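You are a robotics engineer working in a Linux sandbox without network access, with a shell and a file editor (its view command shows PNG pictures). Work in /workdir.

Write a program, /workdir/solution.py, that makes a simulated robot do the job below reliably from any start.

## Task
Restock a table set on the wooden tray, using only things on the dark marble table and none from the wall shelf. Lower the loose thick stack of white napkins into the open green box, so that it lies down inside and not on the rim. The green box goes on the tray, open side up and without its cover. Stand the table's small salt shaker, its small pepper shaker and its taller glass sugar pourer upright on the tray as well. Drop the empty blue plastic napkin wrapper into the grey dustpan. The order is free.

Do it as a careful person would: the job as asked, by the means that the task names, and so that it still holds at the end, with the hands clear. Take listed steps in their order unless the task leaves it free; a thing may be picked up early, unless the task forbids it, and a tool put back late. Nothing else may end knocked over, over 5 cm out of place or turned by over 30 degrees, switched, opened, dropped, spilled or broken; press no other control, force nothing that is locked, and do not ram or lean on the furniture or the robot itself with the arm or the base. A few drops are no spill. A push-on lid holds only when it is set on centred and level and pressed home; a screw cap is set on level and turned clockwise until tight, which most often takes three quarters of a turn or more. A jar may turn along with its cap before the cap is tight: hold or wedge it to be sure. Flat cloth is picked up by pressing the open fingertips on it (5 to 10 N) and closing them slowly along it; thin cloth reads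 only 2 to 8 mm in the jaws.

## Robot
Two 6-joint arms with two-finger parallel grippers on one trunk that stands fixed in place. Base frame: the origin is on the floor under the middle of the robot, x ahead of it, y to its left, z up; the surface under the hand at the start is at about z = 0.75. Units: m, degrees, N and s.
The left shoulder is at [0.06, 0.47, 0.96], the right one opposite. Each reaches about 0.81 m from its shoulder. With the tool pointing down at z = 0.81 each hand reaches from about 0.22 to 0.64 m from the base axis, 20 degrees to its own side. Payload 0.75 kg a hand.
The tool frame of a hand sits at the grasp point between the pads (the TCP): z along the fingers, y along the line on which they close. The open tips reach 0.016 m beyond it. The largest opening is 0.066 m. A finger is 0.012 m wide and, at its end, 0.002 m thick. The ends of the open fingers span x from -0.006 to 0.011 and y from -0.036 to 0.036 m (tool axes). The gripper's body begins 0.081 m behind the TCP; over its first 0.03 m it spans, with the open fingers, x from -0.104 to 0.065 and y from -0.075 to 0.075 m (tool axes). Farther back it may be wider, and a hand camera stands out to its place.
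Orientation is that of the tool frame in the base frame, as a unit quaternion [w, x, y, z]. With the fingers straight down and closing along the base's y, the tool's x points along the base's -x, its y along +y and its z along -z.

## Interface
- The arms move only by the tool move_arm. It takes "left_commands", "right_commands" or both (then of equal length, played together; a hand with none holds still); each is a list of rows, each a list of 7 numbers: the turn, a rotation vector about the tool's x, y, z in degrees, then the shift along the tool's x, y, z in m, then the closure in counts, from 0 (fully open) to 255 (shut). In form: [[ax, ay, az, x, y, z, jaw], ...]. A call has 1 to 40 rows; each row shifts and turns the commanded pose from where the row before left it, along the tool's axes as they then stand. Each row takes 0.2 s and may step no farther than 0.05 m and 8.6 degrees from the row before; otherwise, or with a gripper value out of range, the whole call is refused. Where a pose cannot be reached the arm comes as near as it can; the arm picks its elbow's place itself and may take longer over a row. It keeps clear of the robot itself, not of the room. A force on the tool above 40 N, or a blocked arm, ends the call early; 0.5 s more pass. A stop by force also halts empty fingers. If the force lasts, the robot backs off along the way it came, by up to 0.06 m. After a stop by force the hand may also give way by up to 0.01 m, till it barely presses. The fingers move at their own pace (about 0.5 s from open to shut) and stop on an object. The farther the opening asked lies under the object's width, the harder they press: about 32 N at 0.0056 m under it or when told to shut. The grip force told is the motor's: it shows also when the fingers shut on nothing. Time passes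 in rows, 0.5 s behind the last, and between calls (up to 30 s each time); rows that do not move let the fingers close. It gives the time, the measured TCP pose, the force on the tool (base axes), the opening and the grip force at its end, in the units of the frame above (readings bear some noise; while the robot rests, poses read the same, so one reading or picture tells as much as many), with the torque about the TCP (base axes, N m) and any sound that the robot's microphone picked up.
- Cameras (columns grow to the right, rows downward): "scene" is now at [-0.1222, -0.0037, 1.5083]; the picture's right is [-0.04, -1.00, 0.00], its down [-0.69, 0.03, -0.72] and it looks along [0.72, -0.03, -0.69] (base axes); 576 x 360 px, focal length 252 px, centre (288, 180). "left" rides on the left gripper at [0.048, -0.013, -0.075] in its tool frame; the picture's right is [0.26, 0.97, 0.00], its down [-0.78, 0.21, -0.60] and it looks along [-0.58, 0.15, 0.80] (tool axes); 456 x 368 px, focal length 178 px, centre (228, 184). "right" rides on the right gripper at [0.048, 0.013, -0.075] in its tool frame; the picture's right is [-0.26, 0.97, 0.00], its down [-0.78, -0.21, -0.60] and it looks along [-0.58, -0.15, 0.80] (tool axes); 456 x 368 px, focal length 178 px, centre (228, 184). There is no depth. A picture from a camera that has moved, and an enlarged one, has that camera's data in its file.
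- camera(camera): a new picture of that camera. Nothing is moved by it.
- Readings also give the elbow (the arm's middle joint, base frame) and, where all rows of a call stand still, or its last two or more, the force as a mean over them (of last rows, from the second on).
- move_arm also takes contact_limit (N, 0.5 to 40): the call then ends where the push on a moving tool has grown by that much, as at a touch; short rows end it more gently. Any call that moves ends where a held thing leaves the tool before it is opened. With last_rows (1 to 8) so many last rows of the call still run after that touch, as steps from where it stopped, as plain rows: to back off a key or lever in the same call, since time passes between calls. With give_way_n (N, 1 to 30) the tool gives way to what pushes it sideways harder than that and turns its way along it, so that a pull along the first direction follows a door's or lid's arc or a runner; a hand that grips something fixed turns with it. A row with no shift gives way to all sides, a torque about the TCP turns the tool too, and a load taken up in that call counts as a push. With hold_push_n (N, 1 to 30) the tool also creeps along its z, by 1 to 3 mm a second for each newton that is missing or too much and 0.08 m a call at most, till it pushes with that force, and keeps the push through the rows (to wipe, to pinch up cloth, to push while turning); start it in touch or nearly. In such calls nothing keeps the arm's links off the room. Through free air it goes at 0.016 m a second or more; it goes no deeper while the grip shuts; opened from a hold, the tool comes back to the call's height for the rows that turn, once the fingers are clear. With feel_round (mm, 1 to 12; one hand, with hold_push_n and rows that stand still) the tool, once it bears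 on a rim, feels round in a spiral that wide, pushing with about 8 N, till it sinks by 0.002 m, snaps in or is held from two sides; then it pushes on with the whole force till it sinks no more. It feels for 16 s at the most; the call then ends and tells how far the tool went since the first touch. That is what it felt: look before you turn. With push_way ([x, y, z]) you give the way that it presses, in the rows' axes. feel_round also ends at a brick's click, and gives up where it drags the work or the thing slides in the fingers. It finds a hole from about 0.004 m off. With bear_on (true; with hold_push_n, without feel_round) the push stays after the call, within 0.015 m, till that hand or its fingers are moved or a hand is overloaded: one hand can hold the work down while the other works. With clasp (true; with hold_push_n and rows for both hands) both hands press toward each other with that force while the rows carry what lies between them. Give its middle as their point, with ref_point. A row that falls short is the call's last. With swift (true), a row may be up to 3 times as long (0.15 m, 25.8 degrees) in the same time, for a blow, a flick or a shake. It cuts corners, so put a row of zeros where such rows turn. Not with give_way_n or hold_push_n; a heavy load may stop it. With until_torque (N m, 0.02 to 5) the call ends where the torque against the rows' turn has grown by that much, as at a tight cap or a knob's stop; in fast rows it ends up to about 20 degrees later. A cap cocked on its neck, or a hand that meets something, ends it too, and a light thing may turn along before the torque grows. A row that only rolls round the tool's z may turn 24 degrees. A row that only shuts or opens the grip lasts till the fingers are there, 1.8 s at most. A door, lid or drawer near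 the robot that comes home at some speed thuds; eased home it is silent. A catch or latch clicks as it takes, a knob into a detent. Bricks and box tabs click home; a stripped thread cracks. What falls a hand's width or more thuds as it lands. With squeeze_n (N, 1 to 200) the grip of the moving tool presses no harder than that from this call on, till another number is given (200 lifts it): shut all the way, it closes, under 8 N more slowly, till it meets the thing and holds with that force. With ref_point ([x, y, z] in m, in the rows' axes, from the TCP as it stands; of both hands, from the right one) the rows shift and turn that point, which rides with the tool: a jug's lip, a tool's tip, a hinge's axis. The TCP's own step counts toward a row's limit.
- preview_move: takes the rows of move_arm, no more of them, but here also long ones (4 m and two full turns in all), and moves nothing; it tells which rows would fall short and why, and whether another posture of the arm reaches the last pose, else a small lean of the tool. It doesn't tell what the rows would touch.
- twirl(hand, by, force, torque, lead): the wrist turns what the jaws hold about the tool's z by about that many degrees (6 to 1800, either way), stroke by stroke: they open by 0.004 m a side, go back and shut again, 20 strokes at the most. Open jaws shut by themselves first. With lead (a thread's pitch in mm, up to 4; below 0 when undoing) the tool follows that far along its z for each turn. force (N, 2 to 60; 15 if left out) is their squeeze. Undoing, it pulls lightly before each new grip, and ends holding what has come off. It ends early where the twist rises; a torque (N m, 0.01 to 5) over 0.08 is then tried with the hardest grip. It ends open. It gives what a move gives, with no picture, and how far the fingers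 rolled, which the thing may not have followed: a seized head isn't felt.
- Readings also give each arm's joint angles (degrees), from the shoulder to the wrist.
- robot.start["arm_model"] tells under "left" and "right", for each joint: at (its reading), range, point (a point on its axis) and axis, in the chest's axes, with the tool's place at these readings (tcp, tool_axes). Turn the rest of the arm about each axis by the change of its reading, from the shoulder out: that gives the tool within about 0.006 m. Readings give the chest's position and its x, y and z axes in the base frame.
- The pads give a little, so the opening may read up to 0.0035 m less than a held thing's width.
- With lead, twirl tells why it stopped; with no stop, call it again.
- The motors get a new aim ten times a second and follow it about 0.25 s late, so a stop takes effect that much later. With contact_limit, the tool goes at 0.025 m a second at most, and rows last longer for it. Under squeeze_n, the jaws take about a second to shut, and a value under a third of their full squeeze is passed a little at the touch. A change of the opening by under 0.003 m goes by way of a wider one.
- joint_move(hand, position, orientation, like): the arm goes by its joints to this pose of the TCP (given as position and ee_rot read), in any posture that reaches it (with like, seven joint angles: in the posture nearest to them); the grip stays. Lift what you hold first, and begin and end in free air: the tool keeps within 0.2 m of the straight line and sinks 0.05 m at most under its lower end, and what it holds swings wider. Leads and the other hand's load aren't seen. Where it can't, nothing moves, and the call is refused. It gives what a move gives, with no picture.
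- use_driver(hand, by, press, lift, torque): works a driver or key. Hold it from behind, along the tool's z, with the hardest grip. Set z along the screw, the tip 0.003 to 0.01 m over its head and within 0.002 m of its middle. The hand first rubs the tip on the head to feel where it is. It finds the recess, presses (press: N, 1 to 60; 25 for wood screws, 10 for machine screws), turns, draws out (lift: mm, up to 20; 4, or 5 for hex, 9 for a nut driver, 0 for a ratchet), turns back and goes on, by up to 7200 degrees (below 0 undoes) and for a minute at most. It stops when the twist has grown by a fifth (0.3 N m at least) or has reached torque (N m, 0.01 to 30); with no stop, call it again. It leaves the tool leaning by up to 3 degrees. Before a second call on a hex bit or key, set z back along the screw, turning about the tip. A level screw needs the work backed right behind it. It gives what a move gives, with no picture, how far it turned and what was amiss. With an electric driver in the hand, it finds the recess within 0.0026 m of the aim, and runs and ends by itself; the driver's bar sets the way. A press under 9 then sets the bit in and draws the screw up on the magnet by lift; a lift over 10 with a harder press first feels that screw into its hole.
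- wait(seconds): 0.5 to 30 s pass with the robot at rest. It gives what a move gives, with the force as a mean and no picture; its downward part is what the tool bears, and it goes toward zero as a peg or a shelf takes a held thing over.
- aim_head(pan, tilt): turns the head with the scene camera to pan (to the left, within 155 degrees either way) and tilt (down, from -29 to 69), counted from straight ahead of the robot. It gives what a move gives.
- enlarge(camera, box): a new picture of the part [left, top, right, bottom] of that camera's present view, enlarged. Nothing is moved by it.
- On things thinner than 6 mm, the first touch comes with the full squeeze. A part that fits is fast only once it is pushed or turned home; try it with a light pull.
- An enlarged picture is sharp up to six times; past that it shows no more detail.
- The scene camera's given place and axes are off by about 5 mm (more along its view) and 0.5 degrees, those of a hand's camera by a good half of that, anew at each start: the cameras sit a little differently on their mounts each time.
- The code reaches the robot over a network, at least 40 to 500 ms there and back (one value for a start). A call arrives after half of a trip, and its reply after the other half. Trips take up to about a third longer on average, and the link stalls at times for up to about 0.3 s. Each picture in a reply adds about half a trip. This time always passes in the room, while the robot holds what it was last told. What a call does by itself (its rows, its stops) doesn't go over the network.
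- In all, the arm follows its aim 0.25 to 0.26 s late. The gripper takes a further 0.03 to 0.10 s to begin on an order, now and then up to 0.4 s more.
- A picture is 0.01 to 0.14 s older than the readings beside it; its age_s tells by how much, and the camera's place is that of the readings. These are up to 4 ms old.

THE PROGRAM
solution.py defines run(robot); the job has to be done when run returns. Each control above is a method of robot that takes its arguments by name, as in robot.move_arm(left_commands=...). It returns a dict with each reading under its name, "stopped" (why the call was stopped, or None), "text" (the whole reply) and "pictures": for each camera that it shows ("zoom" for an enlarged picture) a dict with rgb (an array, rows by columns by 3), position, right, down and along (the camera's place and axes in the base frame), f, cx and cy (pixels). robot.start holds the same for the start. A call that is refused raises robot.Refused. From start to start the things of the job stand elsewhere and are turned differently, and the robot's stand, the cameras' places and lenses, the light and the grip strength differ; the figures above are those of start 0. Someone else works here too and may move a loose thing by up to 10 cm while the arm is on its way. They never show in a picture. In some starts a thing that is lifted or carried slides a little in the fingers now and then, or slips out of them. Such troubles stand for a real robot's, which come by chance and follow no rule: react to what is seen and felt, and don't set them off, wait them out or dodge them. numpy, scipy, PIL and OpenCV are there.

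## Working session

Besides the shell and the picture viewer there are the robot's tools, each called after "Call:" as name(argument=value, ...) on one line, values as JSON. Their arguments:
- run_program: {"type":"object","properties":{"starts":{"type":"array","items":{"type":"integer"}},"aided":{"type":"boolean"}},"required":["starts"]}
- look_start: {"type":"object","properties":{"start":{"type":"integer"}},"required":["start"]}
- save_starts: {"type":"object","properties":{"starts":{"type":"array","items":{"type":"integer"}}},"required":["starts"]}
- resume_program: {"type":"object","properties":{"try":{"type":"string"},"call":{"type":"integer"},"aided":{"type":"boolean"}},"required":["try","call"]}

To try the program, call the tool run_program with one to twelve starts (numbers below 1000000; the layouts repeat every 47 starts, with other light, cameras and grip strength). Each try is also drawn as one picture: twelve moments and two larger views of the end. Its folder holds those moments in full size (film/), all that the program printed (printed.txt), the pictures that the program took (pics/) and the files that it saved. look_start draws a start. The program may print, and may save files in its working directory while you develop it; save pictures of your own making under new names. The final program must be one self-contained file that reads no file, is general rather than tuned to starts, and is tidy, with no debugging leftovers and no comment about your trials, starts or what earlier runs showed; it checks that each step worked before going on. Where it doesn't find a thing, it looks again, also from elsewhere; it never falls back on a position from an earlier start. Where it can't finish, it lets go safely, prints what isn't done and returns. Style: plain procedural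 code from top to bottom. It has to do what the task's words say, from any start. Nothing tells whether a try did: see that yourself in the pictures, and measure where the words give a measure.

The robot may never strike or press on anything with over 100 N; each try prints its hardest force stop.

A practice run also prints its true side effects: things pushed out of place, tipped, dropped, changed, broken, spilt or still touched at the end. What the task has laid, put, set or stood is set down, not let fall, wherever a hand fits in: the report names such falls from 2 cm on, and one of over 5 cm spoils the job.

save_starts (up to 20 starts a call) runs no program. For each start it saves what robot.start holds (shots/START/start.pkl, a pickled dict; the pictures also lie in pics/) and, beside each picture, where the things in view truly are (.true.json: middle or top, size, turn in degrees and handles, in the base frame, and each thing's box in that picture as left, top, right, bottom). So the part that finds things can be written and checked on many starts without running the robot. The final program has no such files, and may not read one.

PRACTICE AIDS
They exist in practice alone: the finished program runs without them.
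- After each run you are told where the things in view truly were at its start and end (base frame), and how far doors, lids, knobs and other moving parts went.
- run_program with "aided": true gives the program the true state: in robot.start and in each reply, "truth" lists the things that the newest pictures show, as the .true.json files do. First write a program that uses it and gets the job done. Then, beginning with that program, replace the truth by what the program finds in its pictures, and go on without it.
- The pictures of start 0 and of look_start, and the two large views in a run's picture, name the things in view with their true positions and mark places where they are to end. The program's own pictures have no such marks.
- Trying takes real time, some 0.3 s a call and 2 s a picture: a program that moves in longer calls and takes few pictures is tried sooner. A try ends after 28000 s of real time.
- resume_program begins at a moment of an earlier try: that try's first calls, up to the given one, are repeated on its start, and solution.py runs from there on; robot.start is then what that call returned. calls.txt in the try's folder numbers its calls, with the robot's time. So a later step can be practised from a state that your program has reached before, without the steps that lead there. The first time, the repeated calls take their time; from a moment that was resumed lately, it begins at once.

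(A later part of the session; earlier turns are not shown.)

View /workdir/dev/m1.png

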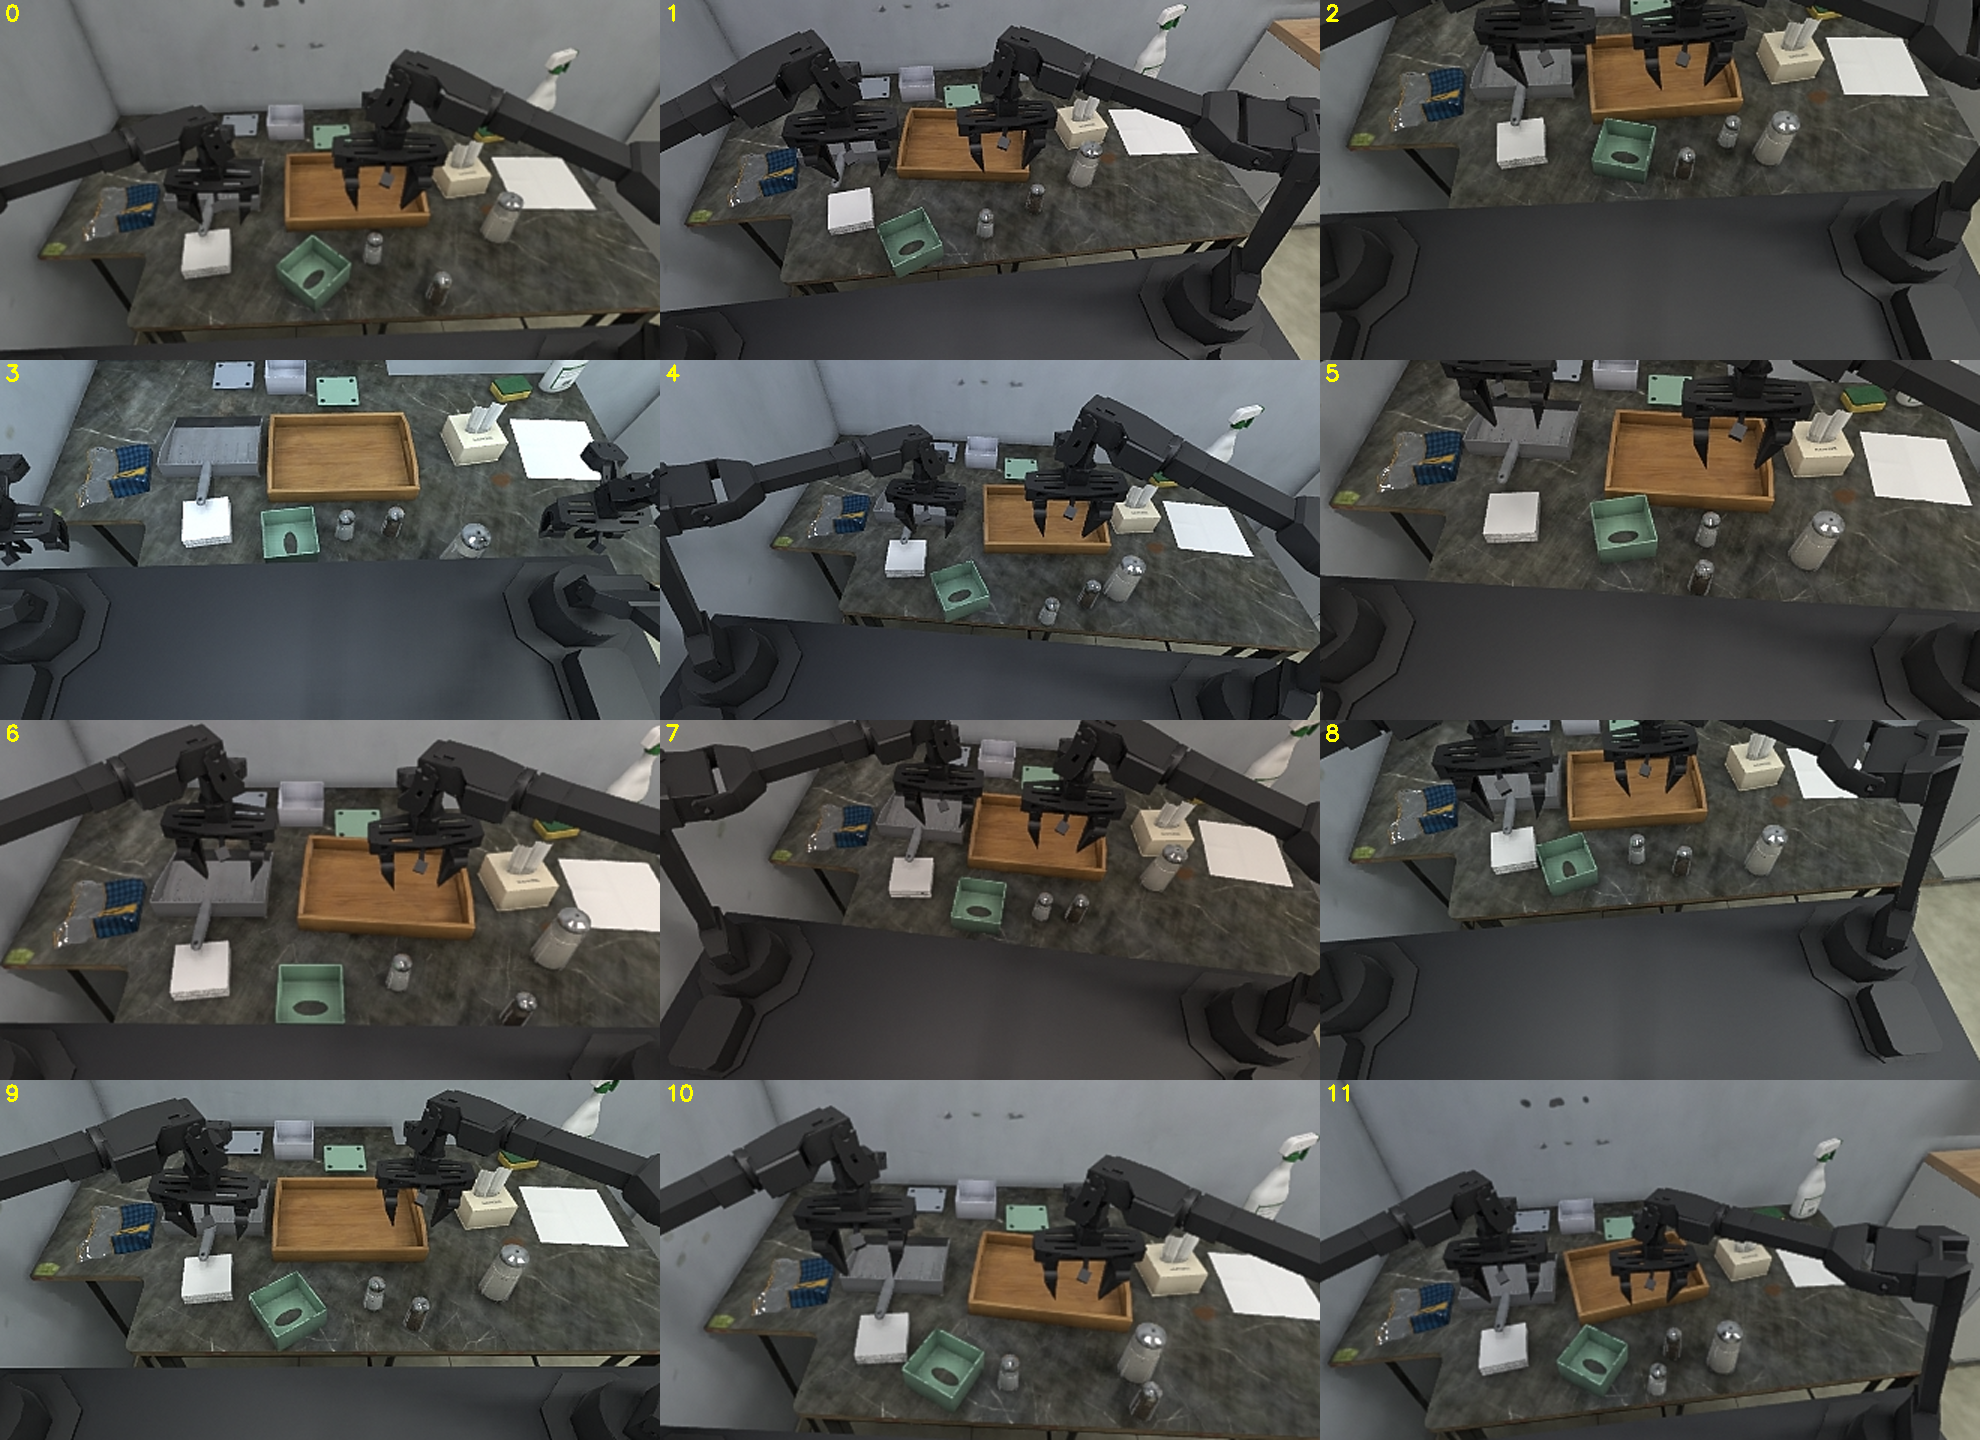

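```bash
cd /workdir; cat > solution.py <<'E'
import numpy as np
from scipy.spatial.transform import Rotation as Rot
def proj(p,P):
    d=np.array(P)-p['position']
    return p['cx']+p['f']*d@p['right']/(d@p['along']), p['cy']+p['f']*d@p['down']/(d@p['along'])
def run(robot):
    r=robot.aim_head(pan=0,tilt=48)
    print(r['text']); print(r.keys(), r['pictures'].keys())
    r=robot.camera(camera='scene')
    print(r['text']); print(r.keys())
    p=r['pictures']['scene']
    seen=set()
    for t in r['truth']:
        print(t)
        if 'centre' in t and t['name'] in ('napkin stack','spare napkin box','salt shaker','pepper shaker','sugar pourer','napkin wrapper','dustpan','wooden tray'):
            u,v=proj(p,t['centre'])
            w=30 if 'shaker' in t['name'] or 'sugar' in t['name'] or 'stack' in t['name'] else 56
            z=robot.enlarge(camera='scene',box=[int(u-w),int(v-w*.75),int(u+w),int(v+w*.75)])
            q=z['pictures']['zoom']
            print(t['name'],q['rgb'].shape,{k:v for k,v in q.items() if k!='rgb'})
    print(z['text'])
    r=robot.move_arm(left_commands=[[0,0,0,0,0,-0.02,0]]*3)
    print(r['text'],r['pictures'].keys())
    r=robot.move_arm(left_commands=[[0,0,0,0,0,0,0]]*3)
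    print(r['text'])
    r=robot.move_arm(left_commands=[[0,0,0,0,0,0,128]]*3)
    print(r['text'])
    r=robot.preview_move(left_commands=[[0,0,0,-0.6,0,0,0]])
    print(r)
E
```

```text
(no output)
```

Call:
run_program(starts=[3], aided=true)

```text
start 3: the program ran to its end; ended at 11 s after 12 calls; force stops 0; side effects: none; picture: runs/004_start3/film.png
truly, at the start (base frame, m): napkin stack middle [0.32, 0.23, 0.767]; spare napkin box top [0.264, 0.037, 0.753], turned 6.0 degrees; spare napkin box middle [0.264, 0.037, 0.78], turned 6.0 degrees; tray top [0.51, -0.09, 0.759], turned -90.0 degrees; salt shaker middle [0.287, -0.087, 0.794], turned -157.0 degrees; pepper shaker middle [0.292, -0.194, 0.794], turned -121.0 degrees; sugar pourer middle [0.207, -0.329, 0.817], turned 84.0 degrees; napkin wrapper middle [0.483, 0.471, 0.763]; dustpan top [0.55, 0.24, 0.755], turned 0.0 degrees; standing paper napkin middle [0.549, -0.44, 0.84], its own corners [[0.548, -0.408, 0.79], [0.553, -0.472, 0.79], [0.555, -0.482, 0.888], [0.542, -0.398, 0.888]], 8% lying open; full napkin box middle [0.55, -0.44, 0.785], turned -82.0 degrees; full napkin box base middle [0.55, -0.44, 0.757], turned -82.0 degrees; open paper napkin middle [0.54, -0.68, 0.751], its own corners [[0.443, -0.568, 0.75], [0.428, -0.777, 0.75], [0.637, -0.792, 0.75], [0.652, -0.583, 0.75]], 100% lying open
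truly, at the end (base frame, m): napkin stack middle [0.32, 0.23, 0.767]; spare napkin box top [0.264, 0.037, 0.753], turned 6.0 degrees; spare napkin box middle [0.264, 0.037, 0.78], turned 6.0 degrees; tray top [0.51, -0.09, 0.759], turned -90.0 degrees; salt shaker middle [0.287, -0.087, 0.794], turned -157.0 degrees; pepper shaker middle [0.292, -0.194, 0.794], turned -121.0 degrees; sugar pourer middle [0.207, -0.329, 0.817], turned 84.0 degrees; napkin wrapper middle [0.483, 0.471, 0.763]; dustpan top [0.55, 0.24, 0.755], turned 0.0 degrees; standing paper napkin middle [0.549, -0.44, 0.84], its own corners [[0.548, -0.408, 0.79], [0.553, -0.472, 0.79], [0.555, -0.482, 0.888], [0.542, -0.398, 0.888]], 8% lying open; full napkin box middle [0.55, -0.44, 0.785], turned -82.0 degrees; full napkin box base middle [0.55, -0.44, 0.757], turned -82.0 degrees; open paper napkin middle [0.54, -0.68, 0.751], its own corners [[0.443, -0.568, 0.75], [0.428, -0.777, 0.75], [0.637, -0.792, 0.75], [0.652, -0.583, 0.75]], 100% lying open
, 48.0]
{'stopped': None, 'text': 'left hand would fall short: row 1 (row 1: the arm is stretched; short by 0.14 m and 0.0 degrees; no clear posture reaches the last pose from here)', 'left hand would fall short': 'row 1 (row 1: the arm is stretched; short by 0.14 m and 0.0 degrees; no clear posture reaches the last pose from here)', 'truth': [{'name': 'napkin stack', 'centre': [0.32, 0.23, 0.767], 'corners': [[0.377, 0.185, 0.783], [0.365, 0.287, 0.772], [0.263, 0.275, 0.763], [0.274, 0.172, 0.784]], 'top_z': 0.784}, {'name': 'spare napkin box', 'top': [0.264, 0.037, 0.753], 'size': [0.111, 0.111], 'yaw': 6.0}, {'name': 'spare napkin box', 'centre': [0.264, 0.037, 0.78], 'size': [0.116, 0.116, 0.06], 'yaw': 6.0, 'tilt': 0, 'foot_top_z': [0.75,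 0.81]}, {'name': 'tray', 'top': [0.51, -0.09, 0.759], 'size': [0.328, 0.228], 'yaw': -90.0}, {'name': 'salt shaker', 'centre': [0.287, -0.087, 0.794], 'size': [0.042, 0.042, 0.088], 'yaw': -157.0, 'tilt': 0, 'foot_top_z': [0.75, 0.838]}, {'name': 'pepper shaker', 'centre': [0.292, -0.194, 0.794], 'size': [0.042, 0.042, 0.088], 'yaw': -121.0, 'tilt': 0, 'foot_top_z': [0.75, 0.838]}, {'name': 'sugar pourer', 'centre': [0.207, -0.329, 0.817], 'size': [0.068, 0.068, 0.135], 'yaw': 84.0, 'tilt': 0, 'foot_top_z': [0.75, 0.885]}, {'name': 'napkin wrapper', 'centre': [0.483, 0.471, 0.763], 'corners': [[0.555, 0.404, 0.75], [0.572, 0.562, 0.754], [0.376, 0.55, 0.756], [0.424, 0.389, 0.757]], 'top_z': 0.792}, {'name': 'dustpan', 'top': [0.55, 0.24, 0.755], 'size': [0.143, 0.202], 'yaw': 0.0}, {'name': 'standing paper napkin', 'centre': [0.549, -0.44, 0.84], 'corners': [[0.555, -0.482, 0.888], [0.542, -0.398, 0.888], [0.542, -0.398, 0.888], [0.555, -0.482, 0.888]], 'top_z': 0.891, 'own_corners': [[0.548, -0.408, 0.79], [0.553, -0.472, 0.79], [0.555, -0.482, 0.888], [0.542, -0.398, 0.888]], 'lies_open': 0.08}, {'name': 'full napkin box', 'centre': [0.55, -0.44, 0.785], 'size': [0.116, 0.116, 0.06], 'yaw': -82.0, 'tilt': 180, 'foot_top_z': [0.755, 0.815]}, {'name': 'full napkin box base', 'centre': [0.55, -0.44, 0.757], 'size': [0.119, 0.119, 0.014], 'yaw': -82.0, 'tilt': 180, 'foot_top_z': [0.75, 0.764]}, {'name': 'open paper napkin', 'centre': [0.54, -0.68, 0.751], 'corners': [[0.652, -0.583, 0.75], [0.443, -0.568, 0.75], [0.428, -0.777, 0.75], [0.637, -0.792, 0.75]], 'top_z': 0.753, 'own_corners': [[0.443, -0.568, 0.75], [0.428, -0.777, 0.75], [0.637, -0.792, 0.75], [0.652, -0.583, 0.75]], 'lies_open': 1.0}], 'pictures': {}}
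```

```bash
cd /workdir; ls runs/004_start3 runs/004_start3/pics; cat runs/004_start3/calls.txt | cut -c1-200; grep -v "^{'name\|^{'stopped" runs/004_start3/printed.txt | cut -c1-330 | grep -v "^right_\|^chest\|^head"
cat > dev/grid.py <<'E'
import sys,cv2,numpy as np
out,n,w=sys.argv[1],int(sys.argv[2]),int(sys.argv[3])
ims=[]
for f in sys.argv[4:]:
    im=cv2.imread(f); im=cv2.resize(im,(w,int(im.shape[0]*w/im.shape[1])),interpolation=cv2.INTER_AREA if w<im.shape[1] else cv2.INTER_CUBIC)
    cv2.putText(im,'/'.join(f.split('/')[-3::2])[-28:],(3,14),0,0.45,(0,255,255),1); ims.append(im)
h=max(i.shape[0] for i in ims)
ims=[np.pad(i,((0,h-i.shape[0]),(0,0),(0,0))) for i in ims]
while len(ims)%n: ims.append(ims[0]*0)
cv2.imwrite(out,np.vstack([np.hstack(ims[i:i+n]) for i in range(0,len(ims),n)]))
E
python3 dev/grid.py dev/g.png 3 560 runs/004_start3/pics/*zoom*.png
```

```text
runs/004_start3:
calls.txt
film
film.png
pics
printed.txt
solution.py

runs/004_start3/pics:
000_left.json
000_left.png
000_right.json
000_right.png
000_scene.json
000_scene.png
002_scene.json
002_scene.png
003_zoom.json
003_zoom.png
004_zoom.json
004_zoom.png
005_zoom.json
005_zoom.png
006_zoom.json
006_zoom.png
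007_zoom.json
007_zoom.png
008_zoom.json
008_zoom.png
1 1.4 s aim_head
2 1.8 s camera
3 2.4 s enlarge
4 3.0 s enlarge
5 3.5 s enlarge
6 4.1 s enlarge
7 4.7 s enlarge
8 5.2 s enlarge
9 6.9 s move_arm
10 8.4 s move_arm
11 10.1 s move_arm
12 10.5 s preview_move
time: 1.4
left_position: [0.1864, 0.4704, 0.9124]
left_ee_rot: [0.097, 0.003, 0.995, 0.001]
left_contact_force: [0.7, -0.1, -0.5]
left_moment: [0.01, 0.07, -0.01]
left_opening: 0.0659
left_grasp_force: 0.1
left_joint angles: [0.1, -52.2, 0.0, 158.2, -0.1, 62.9, -0.2]
left_elbow: [-0.1391, 0.4727, 1.1911]
dict_keys(['stopped', 'text', 'time', 'left_position', 'left_ee_rot', 'left_contact_force', 'left_moment', 'left_opening', 'left_grasp_force', 'left_joint angles', 'left_elbow', 'right_position', 'right_ee_rot', 'right_contact_force', 'right_moment', 'right_opening', 'right_grasp_force', 'right_joint angles', 'right_elbow', 'che
taken
dict_keys(['stopped', 'text', 'taken', 'truth', 'pictures'])
napkin stack (360, 576, 3) {'position': array([-1.2580e-01, -1.0000e-04,  1.5023e+00]), 'right': array([-0.0011, -1.    ,  0.    ]), 'down': array([-0.7426,  0.0008, -0.6697]), 'along': array([ 0.6697, -0.0008, -0.7426]), 'f': 1960.3, 'cx': 824.0, 'cy': -192.0, 'age_s': 0.109}
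spare napkin box (360, 576, 3) {'position': array([-1.2580e-01, -1.0000e-04,  1.5023e+00]), 'right': array([-0.0011, -1.    ,  0.    ]), 'down': array([-0.7426,  0.0008, -0.6697]), 'along': array([ 0.6697, -0.0008, -0.7426]), 'f': 1050.2, 'cx': 339.4, 'cy': -72.9, 'age_s': 0.103}
salt shaker (360, 576, 3) {'position': array([-1.2580e-01, -1.0000e-04,  1.5023e+00]), 'right': array([-0.0011, -1.    ,  0.    ]), 'down': array([-0.7426,  0.0008, -0.6697]), 'along': array([ 0.6697, -0.0008, -0.7426]), 'f': 1960.3, 'cx': 80.0, 'cy': -224.0, 'age_s': 0.107}
pepper shaker (360, 576, 3) {'position': array([-1.2580e-01, -1.0000e-04,  1.5023e+00]), 'right': array([-0.0011, -1.    ,  0.    ]), 'down': array([-0.7426,  0.0008, -0.6697]), 'along': array([ 0.6697, -0.0008, -0.7426]), 'f': 1960.3, 'cx': -176.0, 'cy': -216.0, 'age_s': 0.121}
sugar pourer (360, 576, 3) {'position': array([-1.2580e-01, -1.0000e-04,  1.5023e+00]), 'right': array([-0.0011, -1.    ,  0.    ]), 'down': array([-0.7426,  0.0008, -0.6697]), 'along': array([ 0.6697, -0.0008, -0.7426]), 'f': 1960.3, 'cx': -584.0, 'cy': -384.0, 'age_s': 0.092}
napkin wrapper (360, 576, 3) {'position': array([-1.2580e-01, -1.0000e-04,  1.5023e+00]), 'right': array([-0.0011, -1.    ,  0.    ]), 'down': array([-0.7426,  0.0008, -0.6697]), 'along': array([ 0.6697, -0.0008, -0.7426]), 'f': 1050.2, 'cx': 806.6, 'cy': 132.9, 'age_s': 0.12}
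4.29 times; it has an f, cx and cy of its own
time: 6.9
left_position: [0.1736, 0.4707, 0.9665]
left_ee_rot: [0.092, 0.002, 0.996, 0.001]
left_contact_force: [4.5, 0.3, -8.9]
left_moment: [0.04, -0.38, -0.03]
left_opening: 0.0659
left_grasp_force: 0.0
left_joint angles: [-0.1, -57.9, 0.0, 149.2, -0.2, 78.2, -0.4]
left_elbow: [-0.1636, 0.4705, 1.1699]
left joints allow a turn about the tool's z of: [170.0, -170.0]
time: 8.4
left_position: [0.1734, 0.4708, 0.9675]
left_ee_rot: [0.092, 0.002, 0.996, 0.001]
left_contact_force: [6.0, 0.7, -7.7]
left_mean force: [5.83, 0.72, -8.35]
left_moment: [0.02, -0.45, -0.02]
left_opening: 0.0659
left_grasp_force: 0.1
left_joint angles: [-0.1, -58.0, 0.0, 149.1, -0.2, 78.4, -0.4]
left_elbow: [-0.1623, 0.4702, 1.167]
left joints allow a turn about the tool's z of: [170.0, -170.0]
time: 10.1
left_position: [0.1736, 0.4708, 0.968]
left_ee_rot: [0.093, 0.002, 0.996, 0.001]
left_contact_force: [4.3, -0.2, -4.8]
left_mean force: [4.8, 0.02, -6.43]
left_moment: [-0.05, -0.31, 0.03]
left_opening: 0.0328
left_grasp_force: 0.0
left_joint angles: [-0.1, -58.0, 0.0, 149.0, -0.2, 78.5, -0.4]
left_elbow: [-0.1623, 0.4702, 1.167]
left joints allow a turn about the tool's z of: [170.0, -170.0]
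```

View /workdir/dev/g.png

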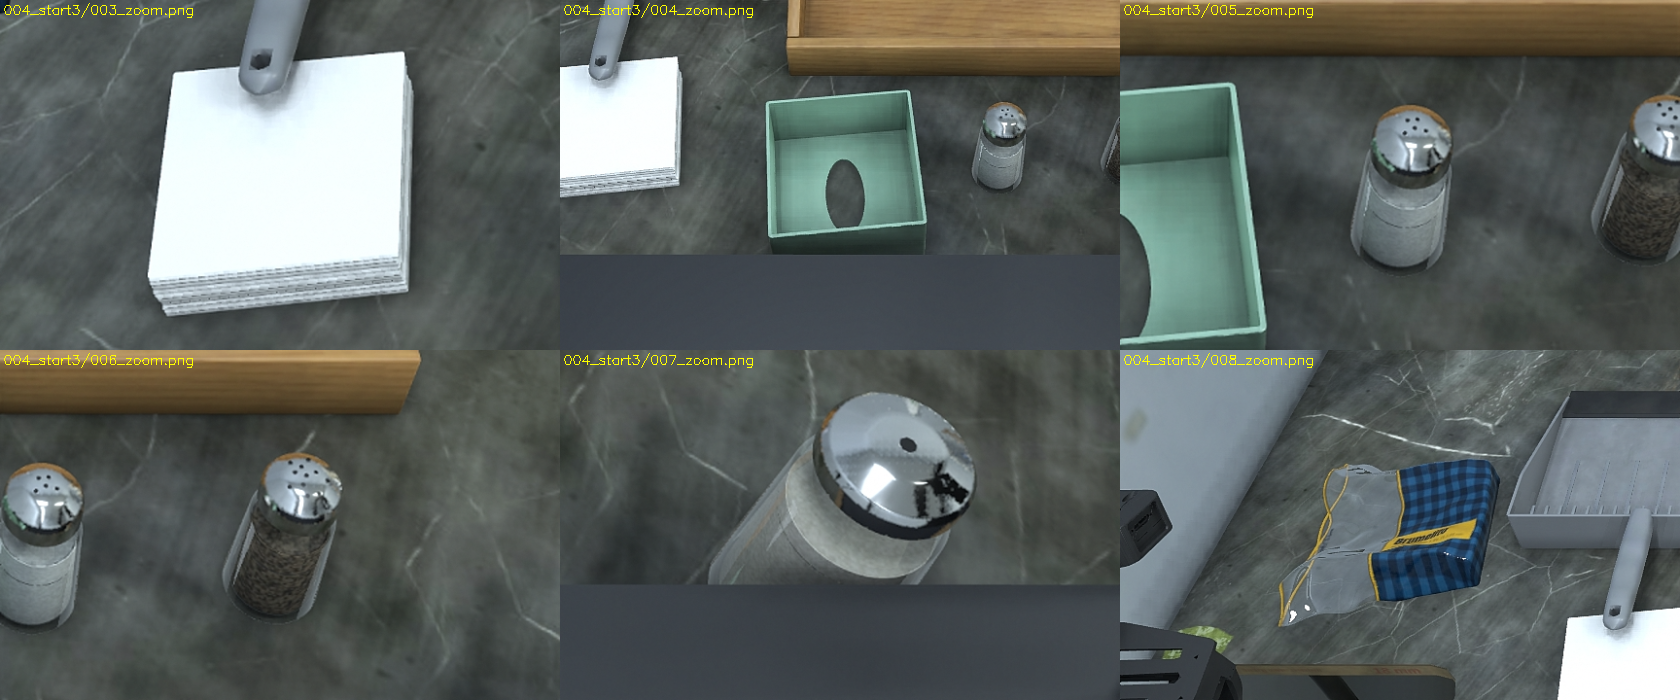

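View /workdir/runs/004_start3/film.png

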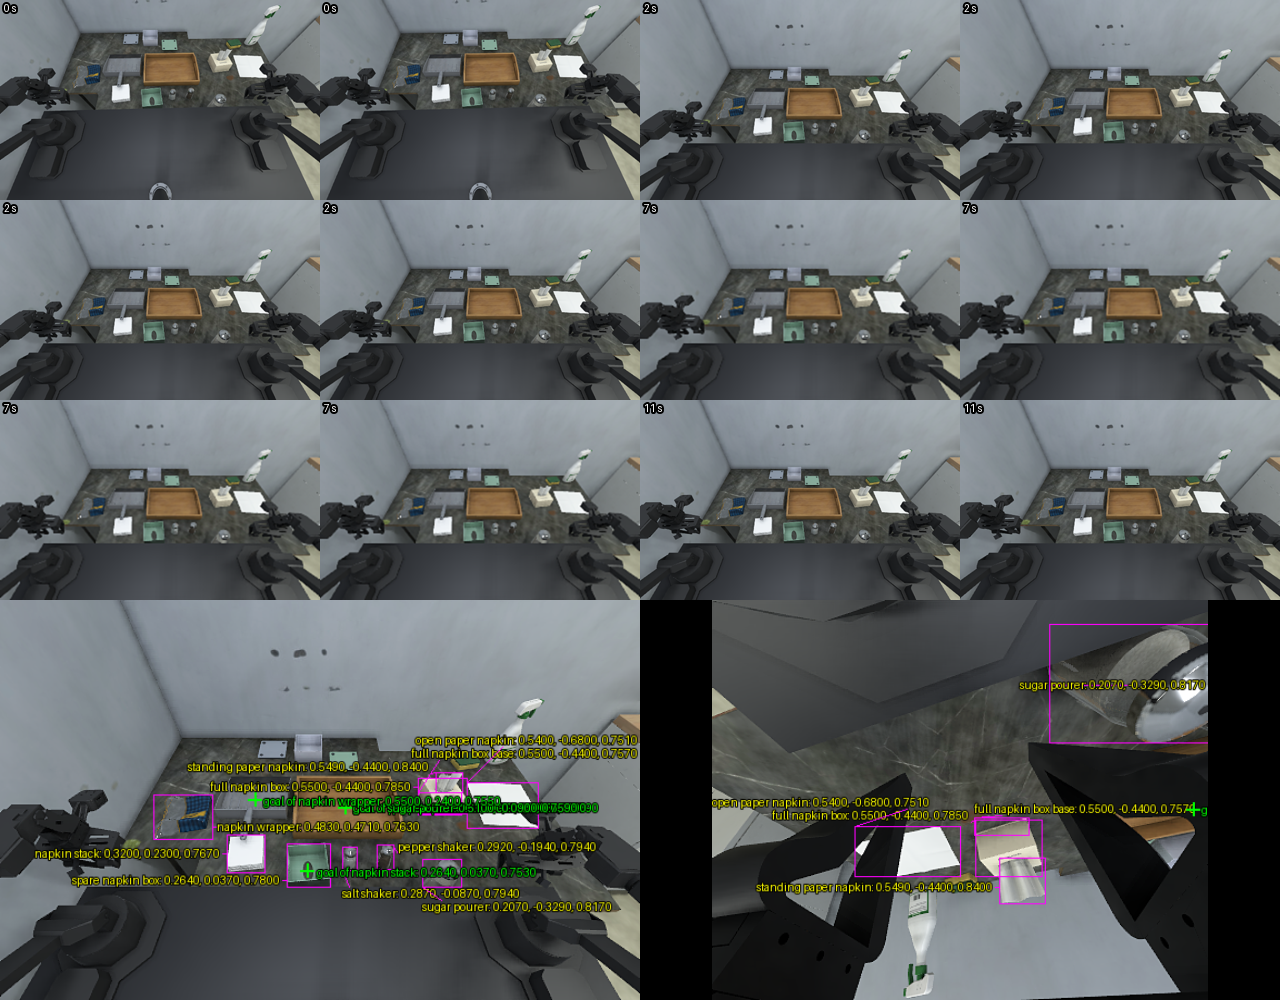

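```bash
cd /workdir
cat > dev/lib.py <<'E'
import numpy as np, cv2, pickle
from scipy.spatial.transform import Rotation as Rot
np.set_printoptions(precision=4,suppress=True,linewidth=200)
DOWN=np.diag([-1.,1.,-1.])
S={}
LOG=open('log.txt','w')
def log(*a):
    print(*a,file=LOG); LOG.flush()
def begin(robot):
    S['robot']=robot; S['r']=robot.start; S['jaw']={'left':0,'right':0}; S['n']=0; S['truth']={}; S['pics']=[]
    note(robot.start,0)
def note(r,k=1):
    S['n']+=k
    if 'left_position' in r: S['r']=r
    for t in r.get('truth',[]):
        S['truth'][t['name']+('_top' if 'top' in t else '')]=t
    return r
def call(name,**k):
    return note(getattr(S['robot'],name)(**k))
def pose(h):
    r=S['r']; w,x,y,z=r[h+'_ee_rot']
    return np.array(r[h+'_position']),Rot.from_quat([x,y,z,w]).as_matrix()
def ori(yaw,tilt=0,roll=0):
    return Rot.from_euler('ZYZ',[yaw,-tilt,roll],degrees=True).as_matrix()@DOWN
def rows_to(p0,R0,p1,R1,jaw,step=0.04,turn=7):
    rv=Rot.from_matrix(R0.T@R1).as_rotvec()
    n=int(max(1,np.ceil(np.linalg.norm(p1-p0)/step),np.ceil(np.degrees(np.linalg.norm(rv))/turn)))
    out=[]
    for i in range(n):
        R=R0@Rot.from_rotvec(rv*i/n).as_matrix()
        out.append([*map(float,np.degrees(rv/n)),*map(float,R.T@(p1-p0)/n),jaw])
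    return out
def state(h,tag=''):
    r=S['r']; p,R=pose(h)
    log(f"[{S['n']}] t={r['time']} {tag} {h} p={p} z={R[:,2]} F={r[h+'_contact_force']} M={r[h+'_moment']} open={r[h+'_opening']} grip={r[h+'_grasp_force']} q={r[h+'_joint angles']} stop={r['stopped']}")
def send(h,rows,**k):
    for i in range(0,len(rows),40):
        r=call('move_arm',**{h+'_commands':rows[i:i+40]},**k)
        if r['stopped']: break
    S['jaw'][h]=rows[-1][6]
    return r
def go(h,p,R=None,jaw=None,step=0.04,fix=0,tag='',**k):
    p=np.array(p,float); p0,R0=pose(h)
    R=R0 if R is None else R
    jaw=S['jaw'][h] if jaw is None else jaw
    for i in range(fix+1):
        p0,R0=pose(h)
        r=send(h,rows_to(p0,R0,p,R,jaw,step),**k)
        p0,R0=pose(h)
        state(h,f'{tag} err={1000*(p0-p)} rot={np.degrees(Rot.from_matrix(R0@R.T).as_rotvec())}')
        if r['stopped'] or np.linalg.norm(p0-p)<0.0012: break
    return r
def shift(h,d,jaw=None,step=0.04,tag='',**k):
    p,R=pose(h)
    return go(h,p+np.array(d),R,jaw,step,tag=tag,**k)
def grip(h,jaw,n=2,tag='grip',**k):
    r=send(h,[[0,0,0,0,0,0,jaw]]*n,**k); state(h,tag); return r
def proj(c,P):
    d=np.array(P,float)-c['position']; z=d@c['along']
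    return np.stack([c['cx']+c['f']*(d@c['right'])/z,c['cy']+c['f']*(d@c['down'])/z],-1)
def snap(cam):
    r=call('camera',camera=cam); return r['pictures'][cam]
def zoom(P,w=45,cam='scene'):
    u,v=proj(S[cam],P)
    H,W=S[cam]['rgb'].shape[:2]; h=w*H/W
    u=np.clip(u,w,W-w); v=np.clip(v,h,H-h)
    return call('enlarge',camera=cam,box=[int(u-w),int(v-h),int(u+w),int(v+h)])['pictures']['zoom']
def T(name): return S['truth'][name]
def tlog(name): log('   ',{k:v for k,v in T(name).items() if k!='box'})
E
cat > dev/mk.sh <<'E'
#!/bin/bash
cd /workdir; cat dev/lib.py "$@" > solution.py; python3 -m py_compile solution.py && echo ok
E
chmod +x dev/mk.sh
cat > dev/exp1.py <<'E'
def run(robot):
    begin(robot)
    call('aim_head',pan=0,tilt=48)
    go('right',[0.3,-0.45,1.05],ori(0),fix=1)
    go('left',[0.3,0.45,1.05],ori(0),fix=1)
    S['scene']=snap('scene')
    c=np.array(T('napkin stack')['centre']); tlog('napkin stack')
    R=ori(6.5)
    go('left',[c[0]-0.01,c[1],0.88],R,fix=3)
    snap('left')
    go('left',[c[0]-0.01,c[1],0.82],R,fix=2)
    snap('left'); zoom(c)
    r=shift('left',[0,0,-0.04],step=0.004,contact_limit=4,tag='touch'); log(r['text'])
    zoom(c); snap('left'); tlog('napkin stack')
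    r=grip('left',0,5,hold_push_n=8,tag='push8'); log(r['text'])
    zoom(c); snap('left'); tlog('napkin stack')
    r=send('left',[[0,0,0,0,0,0,int(j)] for j in np.linspace(15,255,17)],hold_push_n=8); state('left','closed')
    zoom(c); snap('left'); tlog('napkin stack')
    shift('left',[0,0,0.04],step=0.01,tag='lift')
    zoom(c); snap('left'); tlog('napkin stack')
    shift('left',[0,0,0.06],step=0.01,tag='lift')
    zoom(c+[0,0,0.06]); snap('left'); tlog('napkin stack')
    print(open('log.txt').read()[:10])
E
dev/mk.sh dev/exp1.py; python3 - <<'E'
import json
for s in range(30):
    for c in ['scene','left','right']:
        t=[t for t in json.load(open(f'/workdir/shots/{s}/pics/000_{c}.true.json'))['things'] if t['name']=='dustpan' and 'top' in t]
        if t: print(s,t[0]['top'][:2],t[0]['yaw'],end=' | '); break
E
```

```text
ok
0 [0.65, 0.24] 0.0 | 1 [0.68, 0.265] 0.0 | 2 [0.6, 0.24] 0.0 | 3 [0.55, 0.24] 0.0 | 4 [0.65, 0.24] 0.0 | 5 [0.639, 0.307] -1.0 | 6 [0.55, 0.24] 0.0 | 7 [0.6, 0.24] 0.0 | 8 [0.65, 0.24] 0.0 | 9 [0.65, 0.24] 0.0 | 10 [0.65, 0.24] 0.0 | 11 [0.65, 0.24] 0.0 | 12 [0.55, 0.24] 0.0 | 13 [0.65, 0.24] 0.0 | 14 [0.6, 0.24] 0.0 | 15 [0.609, 0.244] -174.0 | 16 [0.55, 0.24] 0.0 | 17 [0.585, 0.287] 1.0 | 18 [0.65, 0.24] 0.0 | 19 [0.632, 0.256] -3.0 | 20 [0.65, 0.24] 0.0 | 21 [0.589, 0.287] 177.0 | 22 [0.6, 0.24] 0.0 | 23 [0.6, 0.24] 0.0 | 24 [0.6, 0.24] 0.0 | 25 [0.508, 0.254] -177.0 | 26 [0.6, 0.24] 0.0 | 27 [0.65, 0.24] 0.0 | 28 [0.623, 0.258] -2.0 | 29 [0.55, 0.24] 0.0 | 
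```

Call:
run_program(starts=[21], aided=true)

```text
start 21: the program ran to its end; ended at 42 s after 31 calls; force stops 0; side effects: none; picture: runs/005_start21/film.png
truly, at the start (base frame, m): napkin stack middle [0.37, 0.28, 0.767]; spare napkin box top [0.272, 0.153, 0.753], turned 86.0 degrees; spare napkin box middle [0.272, 0.153, 0.78], turned 86.0 degrees; tray top [0.56, -0.04, 0.759], turned -90.0 degrees; salt shaker middle [0.266, -0.059, 0.794], turned 67.0 degrees; pepper shaker middle [0.244, -0.27, 0.794], turned -15.0 degrees; sugar pourer middle [0.286, -0.365, 0.817], turned 122.0 degrees; napkin wrapper middle [0.533, 0.521, 0.763]; dustpan top [0.589, 0.287, 0.755], turned 177.0 degrees; dustpan middle [0.627, 0.285, 0.782], turned 177.0 degrees; wooden tray middle [0.56, -0.04, 0.781], turned -90.0 degrees
truly, at the end (base frame, m): napkin stack middle [0.37, 0.269, 0.767]; spare napkin box top [0.272, 0.153, 0.753], turned 86.0 degrees; spare napkin box middle [0.272, 0.153, 0.78], turned 86.0 degrees; tray top [0.56, -0.04, 0.759], turned -90.0 degrees; salt shaker middle [0.266, -0.059, 0.794], turned 67.0 degrees; pepper shaker middle [0.244, -0.27, 0.794], turned -15.0 degrees; sugar pourer middle [0.286, -0.365, 0.817], turned 122.0 degrees; napkin wrapper middle [0.533, 0.521, 0.763]; dustpan top [0.589, 0.287, 0.755], turned 177.0 degrees; dustpan middle [0.627, 0.285, 0.782], turned 177.0 degrees; standing paper napkin middle [0.599, -0.39, 0.84], its own corners [[0.598, -0.358, 0.79], [0.603, -0.422, 0.79], [0.605, -0.432, 0.888], [0.592, -0.348, 0.888]], 8% lying open; full napkin box middle [0.6, -0.39, 0.785], turned -82.0 degrees; wooden tray middle [0.56, -0.04, 0.781], turned -90.0 degrees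; full napkin box base middle [0.6, -0.39, 0.757], turned -82.0 degrees
[2] t=4.1
```

```bash
cd /workdir; ls runs/005_start21 runs/005_start21/pics | grep -v json | tr '\n' ' '; f=$(find . -name log.txt | head -1); echo $f; grep -v "^right_\|^chest\|^head\|^left_\|^time" $f | cut -c1-330; python3 dev/grid.py dev/g.png 4 480 $(ls runs/005_start21/pics/*.png | tail -15)
```

```text
runs/005_start21: calls.txt film film.png log.txt pics printed.txt solution.py  runs/005_start21/pics: 000_left.png 000_right.png 000_scene.png 007_scene.png 013_left.png 017_left.png 018_zoom.png 021_zoom.png 022_left.png 024_zoom.png 025_left.png 028_zoom.png 029_left.png 031_zoom.png 032_left.png 035_zoom.png 036_left.png ./runs/005_start21/log.txt
[2] t=4.1  err=[ 1.9  0.2 -2.2] rot=[0.5729 0.8021 0.1146] right p=[ 0.3019 -0.4498  1.0478] z=[-0.014   0.01   -0.9999] F=[12.5, 1.8, 5.5] M=[-0.07, 0.24, -0.04] open=0.0662 grip=0.1 q=[4.3, -21.5, 0.0, 114.1, 0.7, 88.2, 4.0] stop=None
[3] t=5.2  err=[ 0.3 -1.3  0.1] rot=[0.6875 0.1146 0.    ] right p=[ 0.3003 -0.4513  1.0501] z=[-0.002   0.012  -0.9999] F=[12.3, 1.1, 4.2] M=[0.07, 0.07, -0.03] open=0.0662 grip=0.2 q=[3.9, -22.3, 0.0, 114.2, 0.7, 88.2, 3.9] stop=None
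[4] t=7.4  err=[ 5.9 -0.6 -1.6] rot=[-0.2292 -0.1146  0.    ] left p=[0.3059 0.4494 1.0484] z=[ 0.002 -0.004 -1.   ] F=[11.4, -2.2, 5.0] M=[0.05, -0.37, 0.04] open=0.0662 grip=0.0 q=[4.6, -21.3, 0.0, 113.8, 0.2, 87.4, 4.5] stop=None
[5] t=8.4  err=[-0.6  1.   0.3] rot=[-0.3438 -0.2292  0.1146] left p=[0.2994 0.451  1.0503] z=[ 0.004 -0.006 -1.   ] F=[11.9, -1.2, 4.7] M=[0.07, -0.34, 0.0] open=0.0662 grip=0.1 q=[4.3, -22.6, 0.0, 114.5, 0.3, 88.0, 4.3] stop=None
    {'name': 'napkin stack', 'centre': [0.37, 0.28, 0.767], 'corners': [[0.427, 0.234, 0.783], [0.415, 0.337, 0.772], [0.313, 0.325, 0.763], [0.324, 0.222, 0.784]], 'top_z': 0.784}
[7] t=11.2  err=[-8.4  3.7 -0.6] rot=[0.2029 0.4708 0.0377] left p=[0.3516 0.2837 0.8794] z=[-0.0082  0.0035 -1.    ] F=[-10.5, 7.7, 0.3] M=[0.03, 0.2, 0.0] open=0.0662 grip=0.1 q=[32.6, 8.0, 0.0, 116.5, 0.1, 56.1, 39.0] stop=None
[8] t=12.3  err=[-0.7 -2.   0.4] rot=[ 0.1145  0.0065 -0.0767] left p=[0.3593 0.278  0.8804] z=[-0.0001  0.002  -1.    ] F=[-10.8, 6.1, -1.5] M=[-0.15, -0.12, 0.04] open=0.0662 grip=0.1 q=[32.7, 9.1, 0.0, 114.6, 0.0, 56.4, 39.0] stop=None
[9] t=13.3  err=[ 0.1 -1.6  0.5] rot=[ 0.1145  0.0065 -0.0767] left p=[0.3601 0.2784 0.8805] z=[-0.0001  0.002  -1.    ] F=[-9.2, 4.6, -1.1] M=[-0.16, -0.1, 0.08] open=0.0662 grip=0.2 q=[32.6, 9.2, 0.0, 114.6, 0.0, 56.4, 39.0] stop=None
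[10] t=14.4  err=[ 0.8 -0.2  0.4] rot=[0.1144 0.0065 0.0377] left p=[0.3608 0.2798 0.8804] z=[-0.0001  0.002  -1.    ] F=[-3.1, 1.1, 2.0] M=[0.07, 0.23, 0.12] open=0.0662 grip=0.1 q=[32.3, 9.2, 0.0, 114.5, 0.0, 56.4, 38.8] stop=None
[12] t=16.1  err=[ 5.1 -0.6  4.7] rot=[-0.5267 -0.8336  0.0377] left p=[0.3651 0.2794 0.8247] z=[ 0.0146 -0.0092 -0.9999] F=[3.0, -3.9, 5.0] M=[0.23, 0.19, -0.05] open=0.0662 grip=0.0 q=[32.0, 16.0, 0.0, 117.9, 0.0, 45.2, 38.4] stop=None
[13] t=17.2  err=[ 0.3 -0.3 -1.2] rot=[-0.1014 -0.2354  0.1521] left p=[0.3603 0.2797 0.8188] z=[ 0.0041 -0.0018 -1.    ] F=[4.6, -2.0, 5.4] M=[0.04, 0.26, 0.04] open=0.0662 grip=0.0 q=[32.4, 16.5, 0.0, 118.5, 0.0, 44.8, 38.9] stop=None
[14] t=18.2  err=[-2.4  0.7 -1.8] rot=[0.0884 0.4643 0.1521] left p=[0.3576 0.2807 0.8182] z=[-0.0081  0.0015 -1.    ] F=[-4.8, 2.3, 2.4] M=[-0.11, -0.33, -0.05] open=0.0662 grip=0.2 q=[32.4, 16.6, 0.0, 118.5, 0.2, 45.4, 38.8] stop=None
[17] t=20.8 touch err=[-1.3  0.6 34.6] rot=[ 0.424   0.5989 -0.1157] left p=[0.3563 0.2813 0.8128] z=[-0.0185  0.009  -0.9998] F=[0.3, -1.4, -3.5] M=[-0.14, -0.37, -0.02] open=0.0662 grip=0.1 q=[32.4, 17.4, 0.0, 118.5, 0.3, 45.2, 38.7] stop=stopped in row 3 (left hand): the force on the tool changed by as much as was asked; the 
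left joints allow a turn about the tool's z of: [210.0, -130.0]
stopped in row 3 (left hand): the force on the tool changed by as much as was asked; the commanded pose now lies on the row's line, as far along as the tool got
    {'name': 'napkin stack', 'centre': [0.37, 0.28, 0.767], 'corners': [[0.427, 0.234, 0.783], [0.415, 0.337, 0.772], [0.313, 0.325, 0.763], [0.324, 0.222, 0.784]], 'top_z': 0.784}
[20] t=23.8 push8 left p=[0.359  0.2799 0.8044] z=[-0.0039 -0.0022 -1.    ] F=[3.4, -2.6, 6.5] M=[0.27, 0.31, -0.06] open=0.0662 grip=0.1 q=[32.3, 18.6, 0.0, 118.9, 0.3, 42.6, 38.6] stop=None
left joints allow a turn about the tool's z of: [210.0, -130.0]
    {'name': 'napkin stack', 'centre': [0.37, 0.28, 0.767], 'corners': [[0.427, 0.234, 0.783], [0.415, 0.337, 0.772], [0.313, 0.325, 0.763], [0.324, 0.222, 0.784]], 'top_z': 0.784}
[23] t=34.5 closed left p=[0.3599 0.2801 0.7957] z=[ 0.0042 -0.0038 -1.    ] F=[1.7, 0.5, 12.4] M=[0.21, 0.39, 0.01] open=0.0 grip=25.3 q=[32.3, 19.8, 0.0, 119.3, 0.1, 40.7, 38.7] stop=None
    {'name': 'napkin stack', 'centre': [0.376, 0.266, 0.767], 'corners': [[0.433, 0.221, 0.783], [0.42, 0.323, 0.752], [0.318, 0.31, 0.763], [0.331, 0.207, 0.784]], 'top_z': 0.784}
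[26] t=37.3 lift err=[ -8.9   4.7 -17.4] rot=[1.3591 2.3725 0.1128] left p=[0.351  0.2848 0.8183] z=[-0.0372  0.0199 -0.9991] F=[-2.5, 2.0, -9.0] M=[-0.18, -0.29, 0.02] open=0.0 grip=25.4 q=[32.4, 16.5, 0.0, 118.7, 0.1, 47.2, 38.8] stop=None
    {'name': 'napkin stack', 'centre': [0.37, 0.269, 0.767], 'corners': [[0.428, 0.226, 0.783], [0.412, 0.327, 0.772], [0.311, 0.311, 0.763], [0.326, 0.209, 0.784]], 'top_z': 0.784}
[29] t=40.6 lift err=[-0.1 -0.6 -0.6] rot=[0. 0. 0.] left p=[0.3509 0.2842 0.8777] z=[-0.0372  0.0199 -0.9991] F=[-2.7, 1.8, -9.2] M=[-0.25, -0.3, 0.01] open=0.0 grip=25.6 q=[32.5, 9.0, 0.0, 115.4, 0.2, 57.9, 38.9] stop=None
    {'name': 'napkin stack', 'centre': [0.37, 0.269, 0.767], 'corners': [[0.428, 0.226, 0.783], [0.412, 0.327, 0.772], [0.311, 0.311, 0.763], [0.326, 0.209, 0.784]], 'top_z': 0.784}
```

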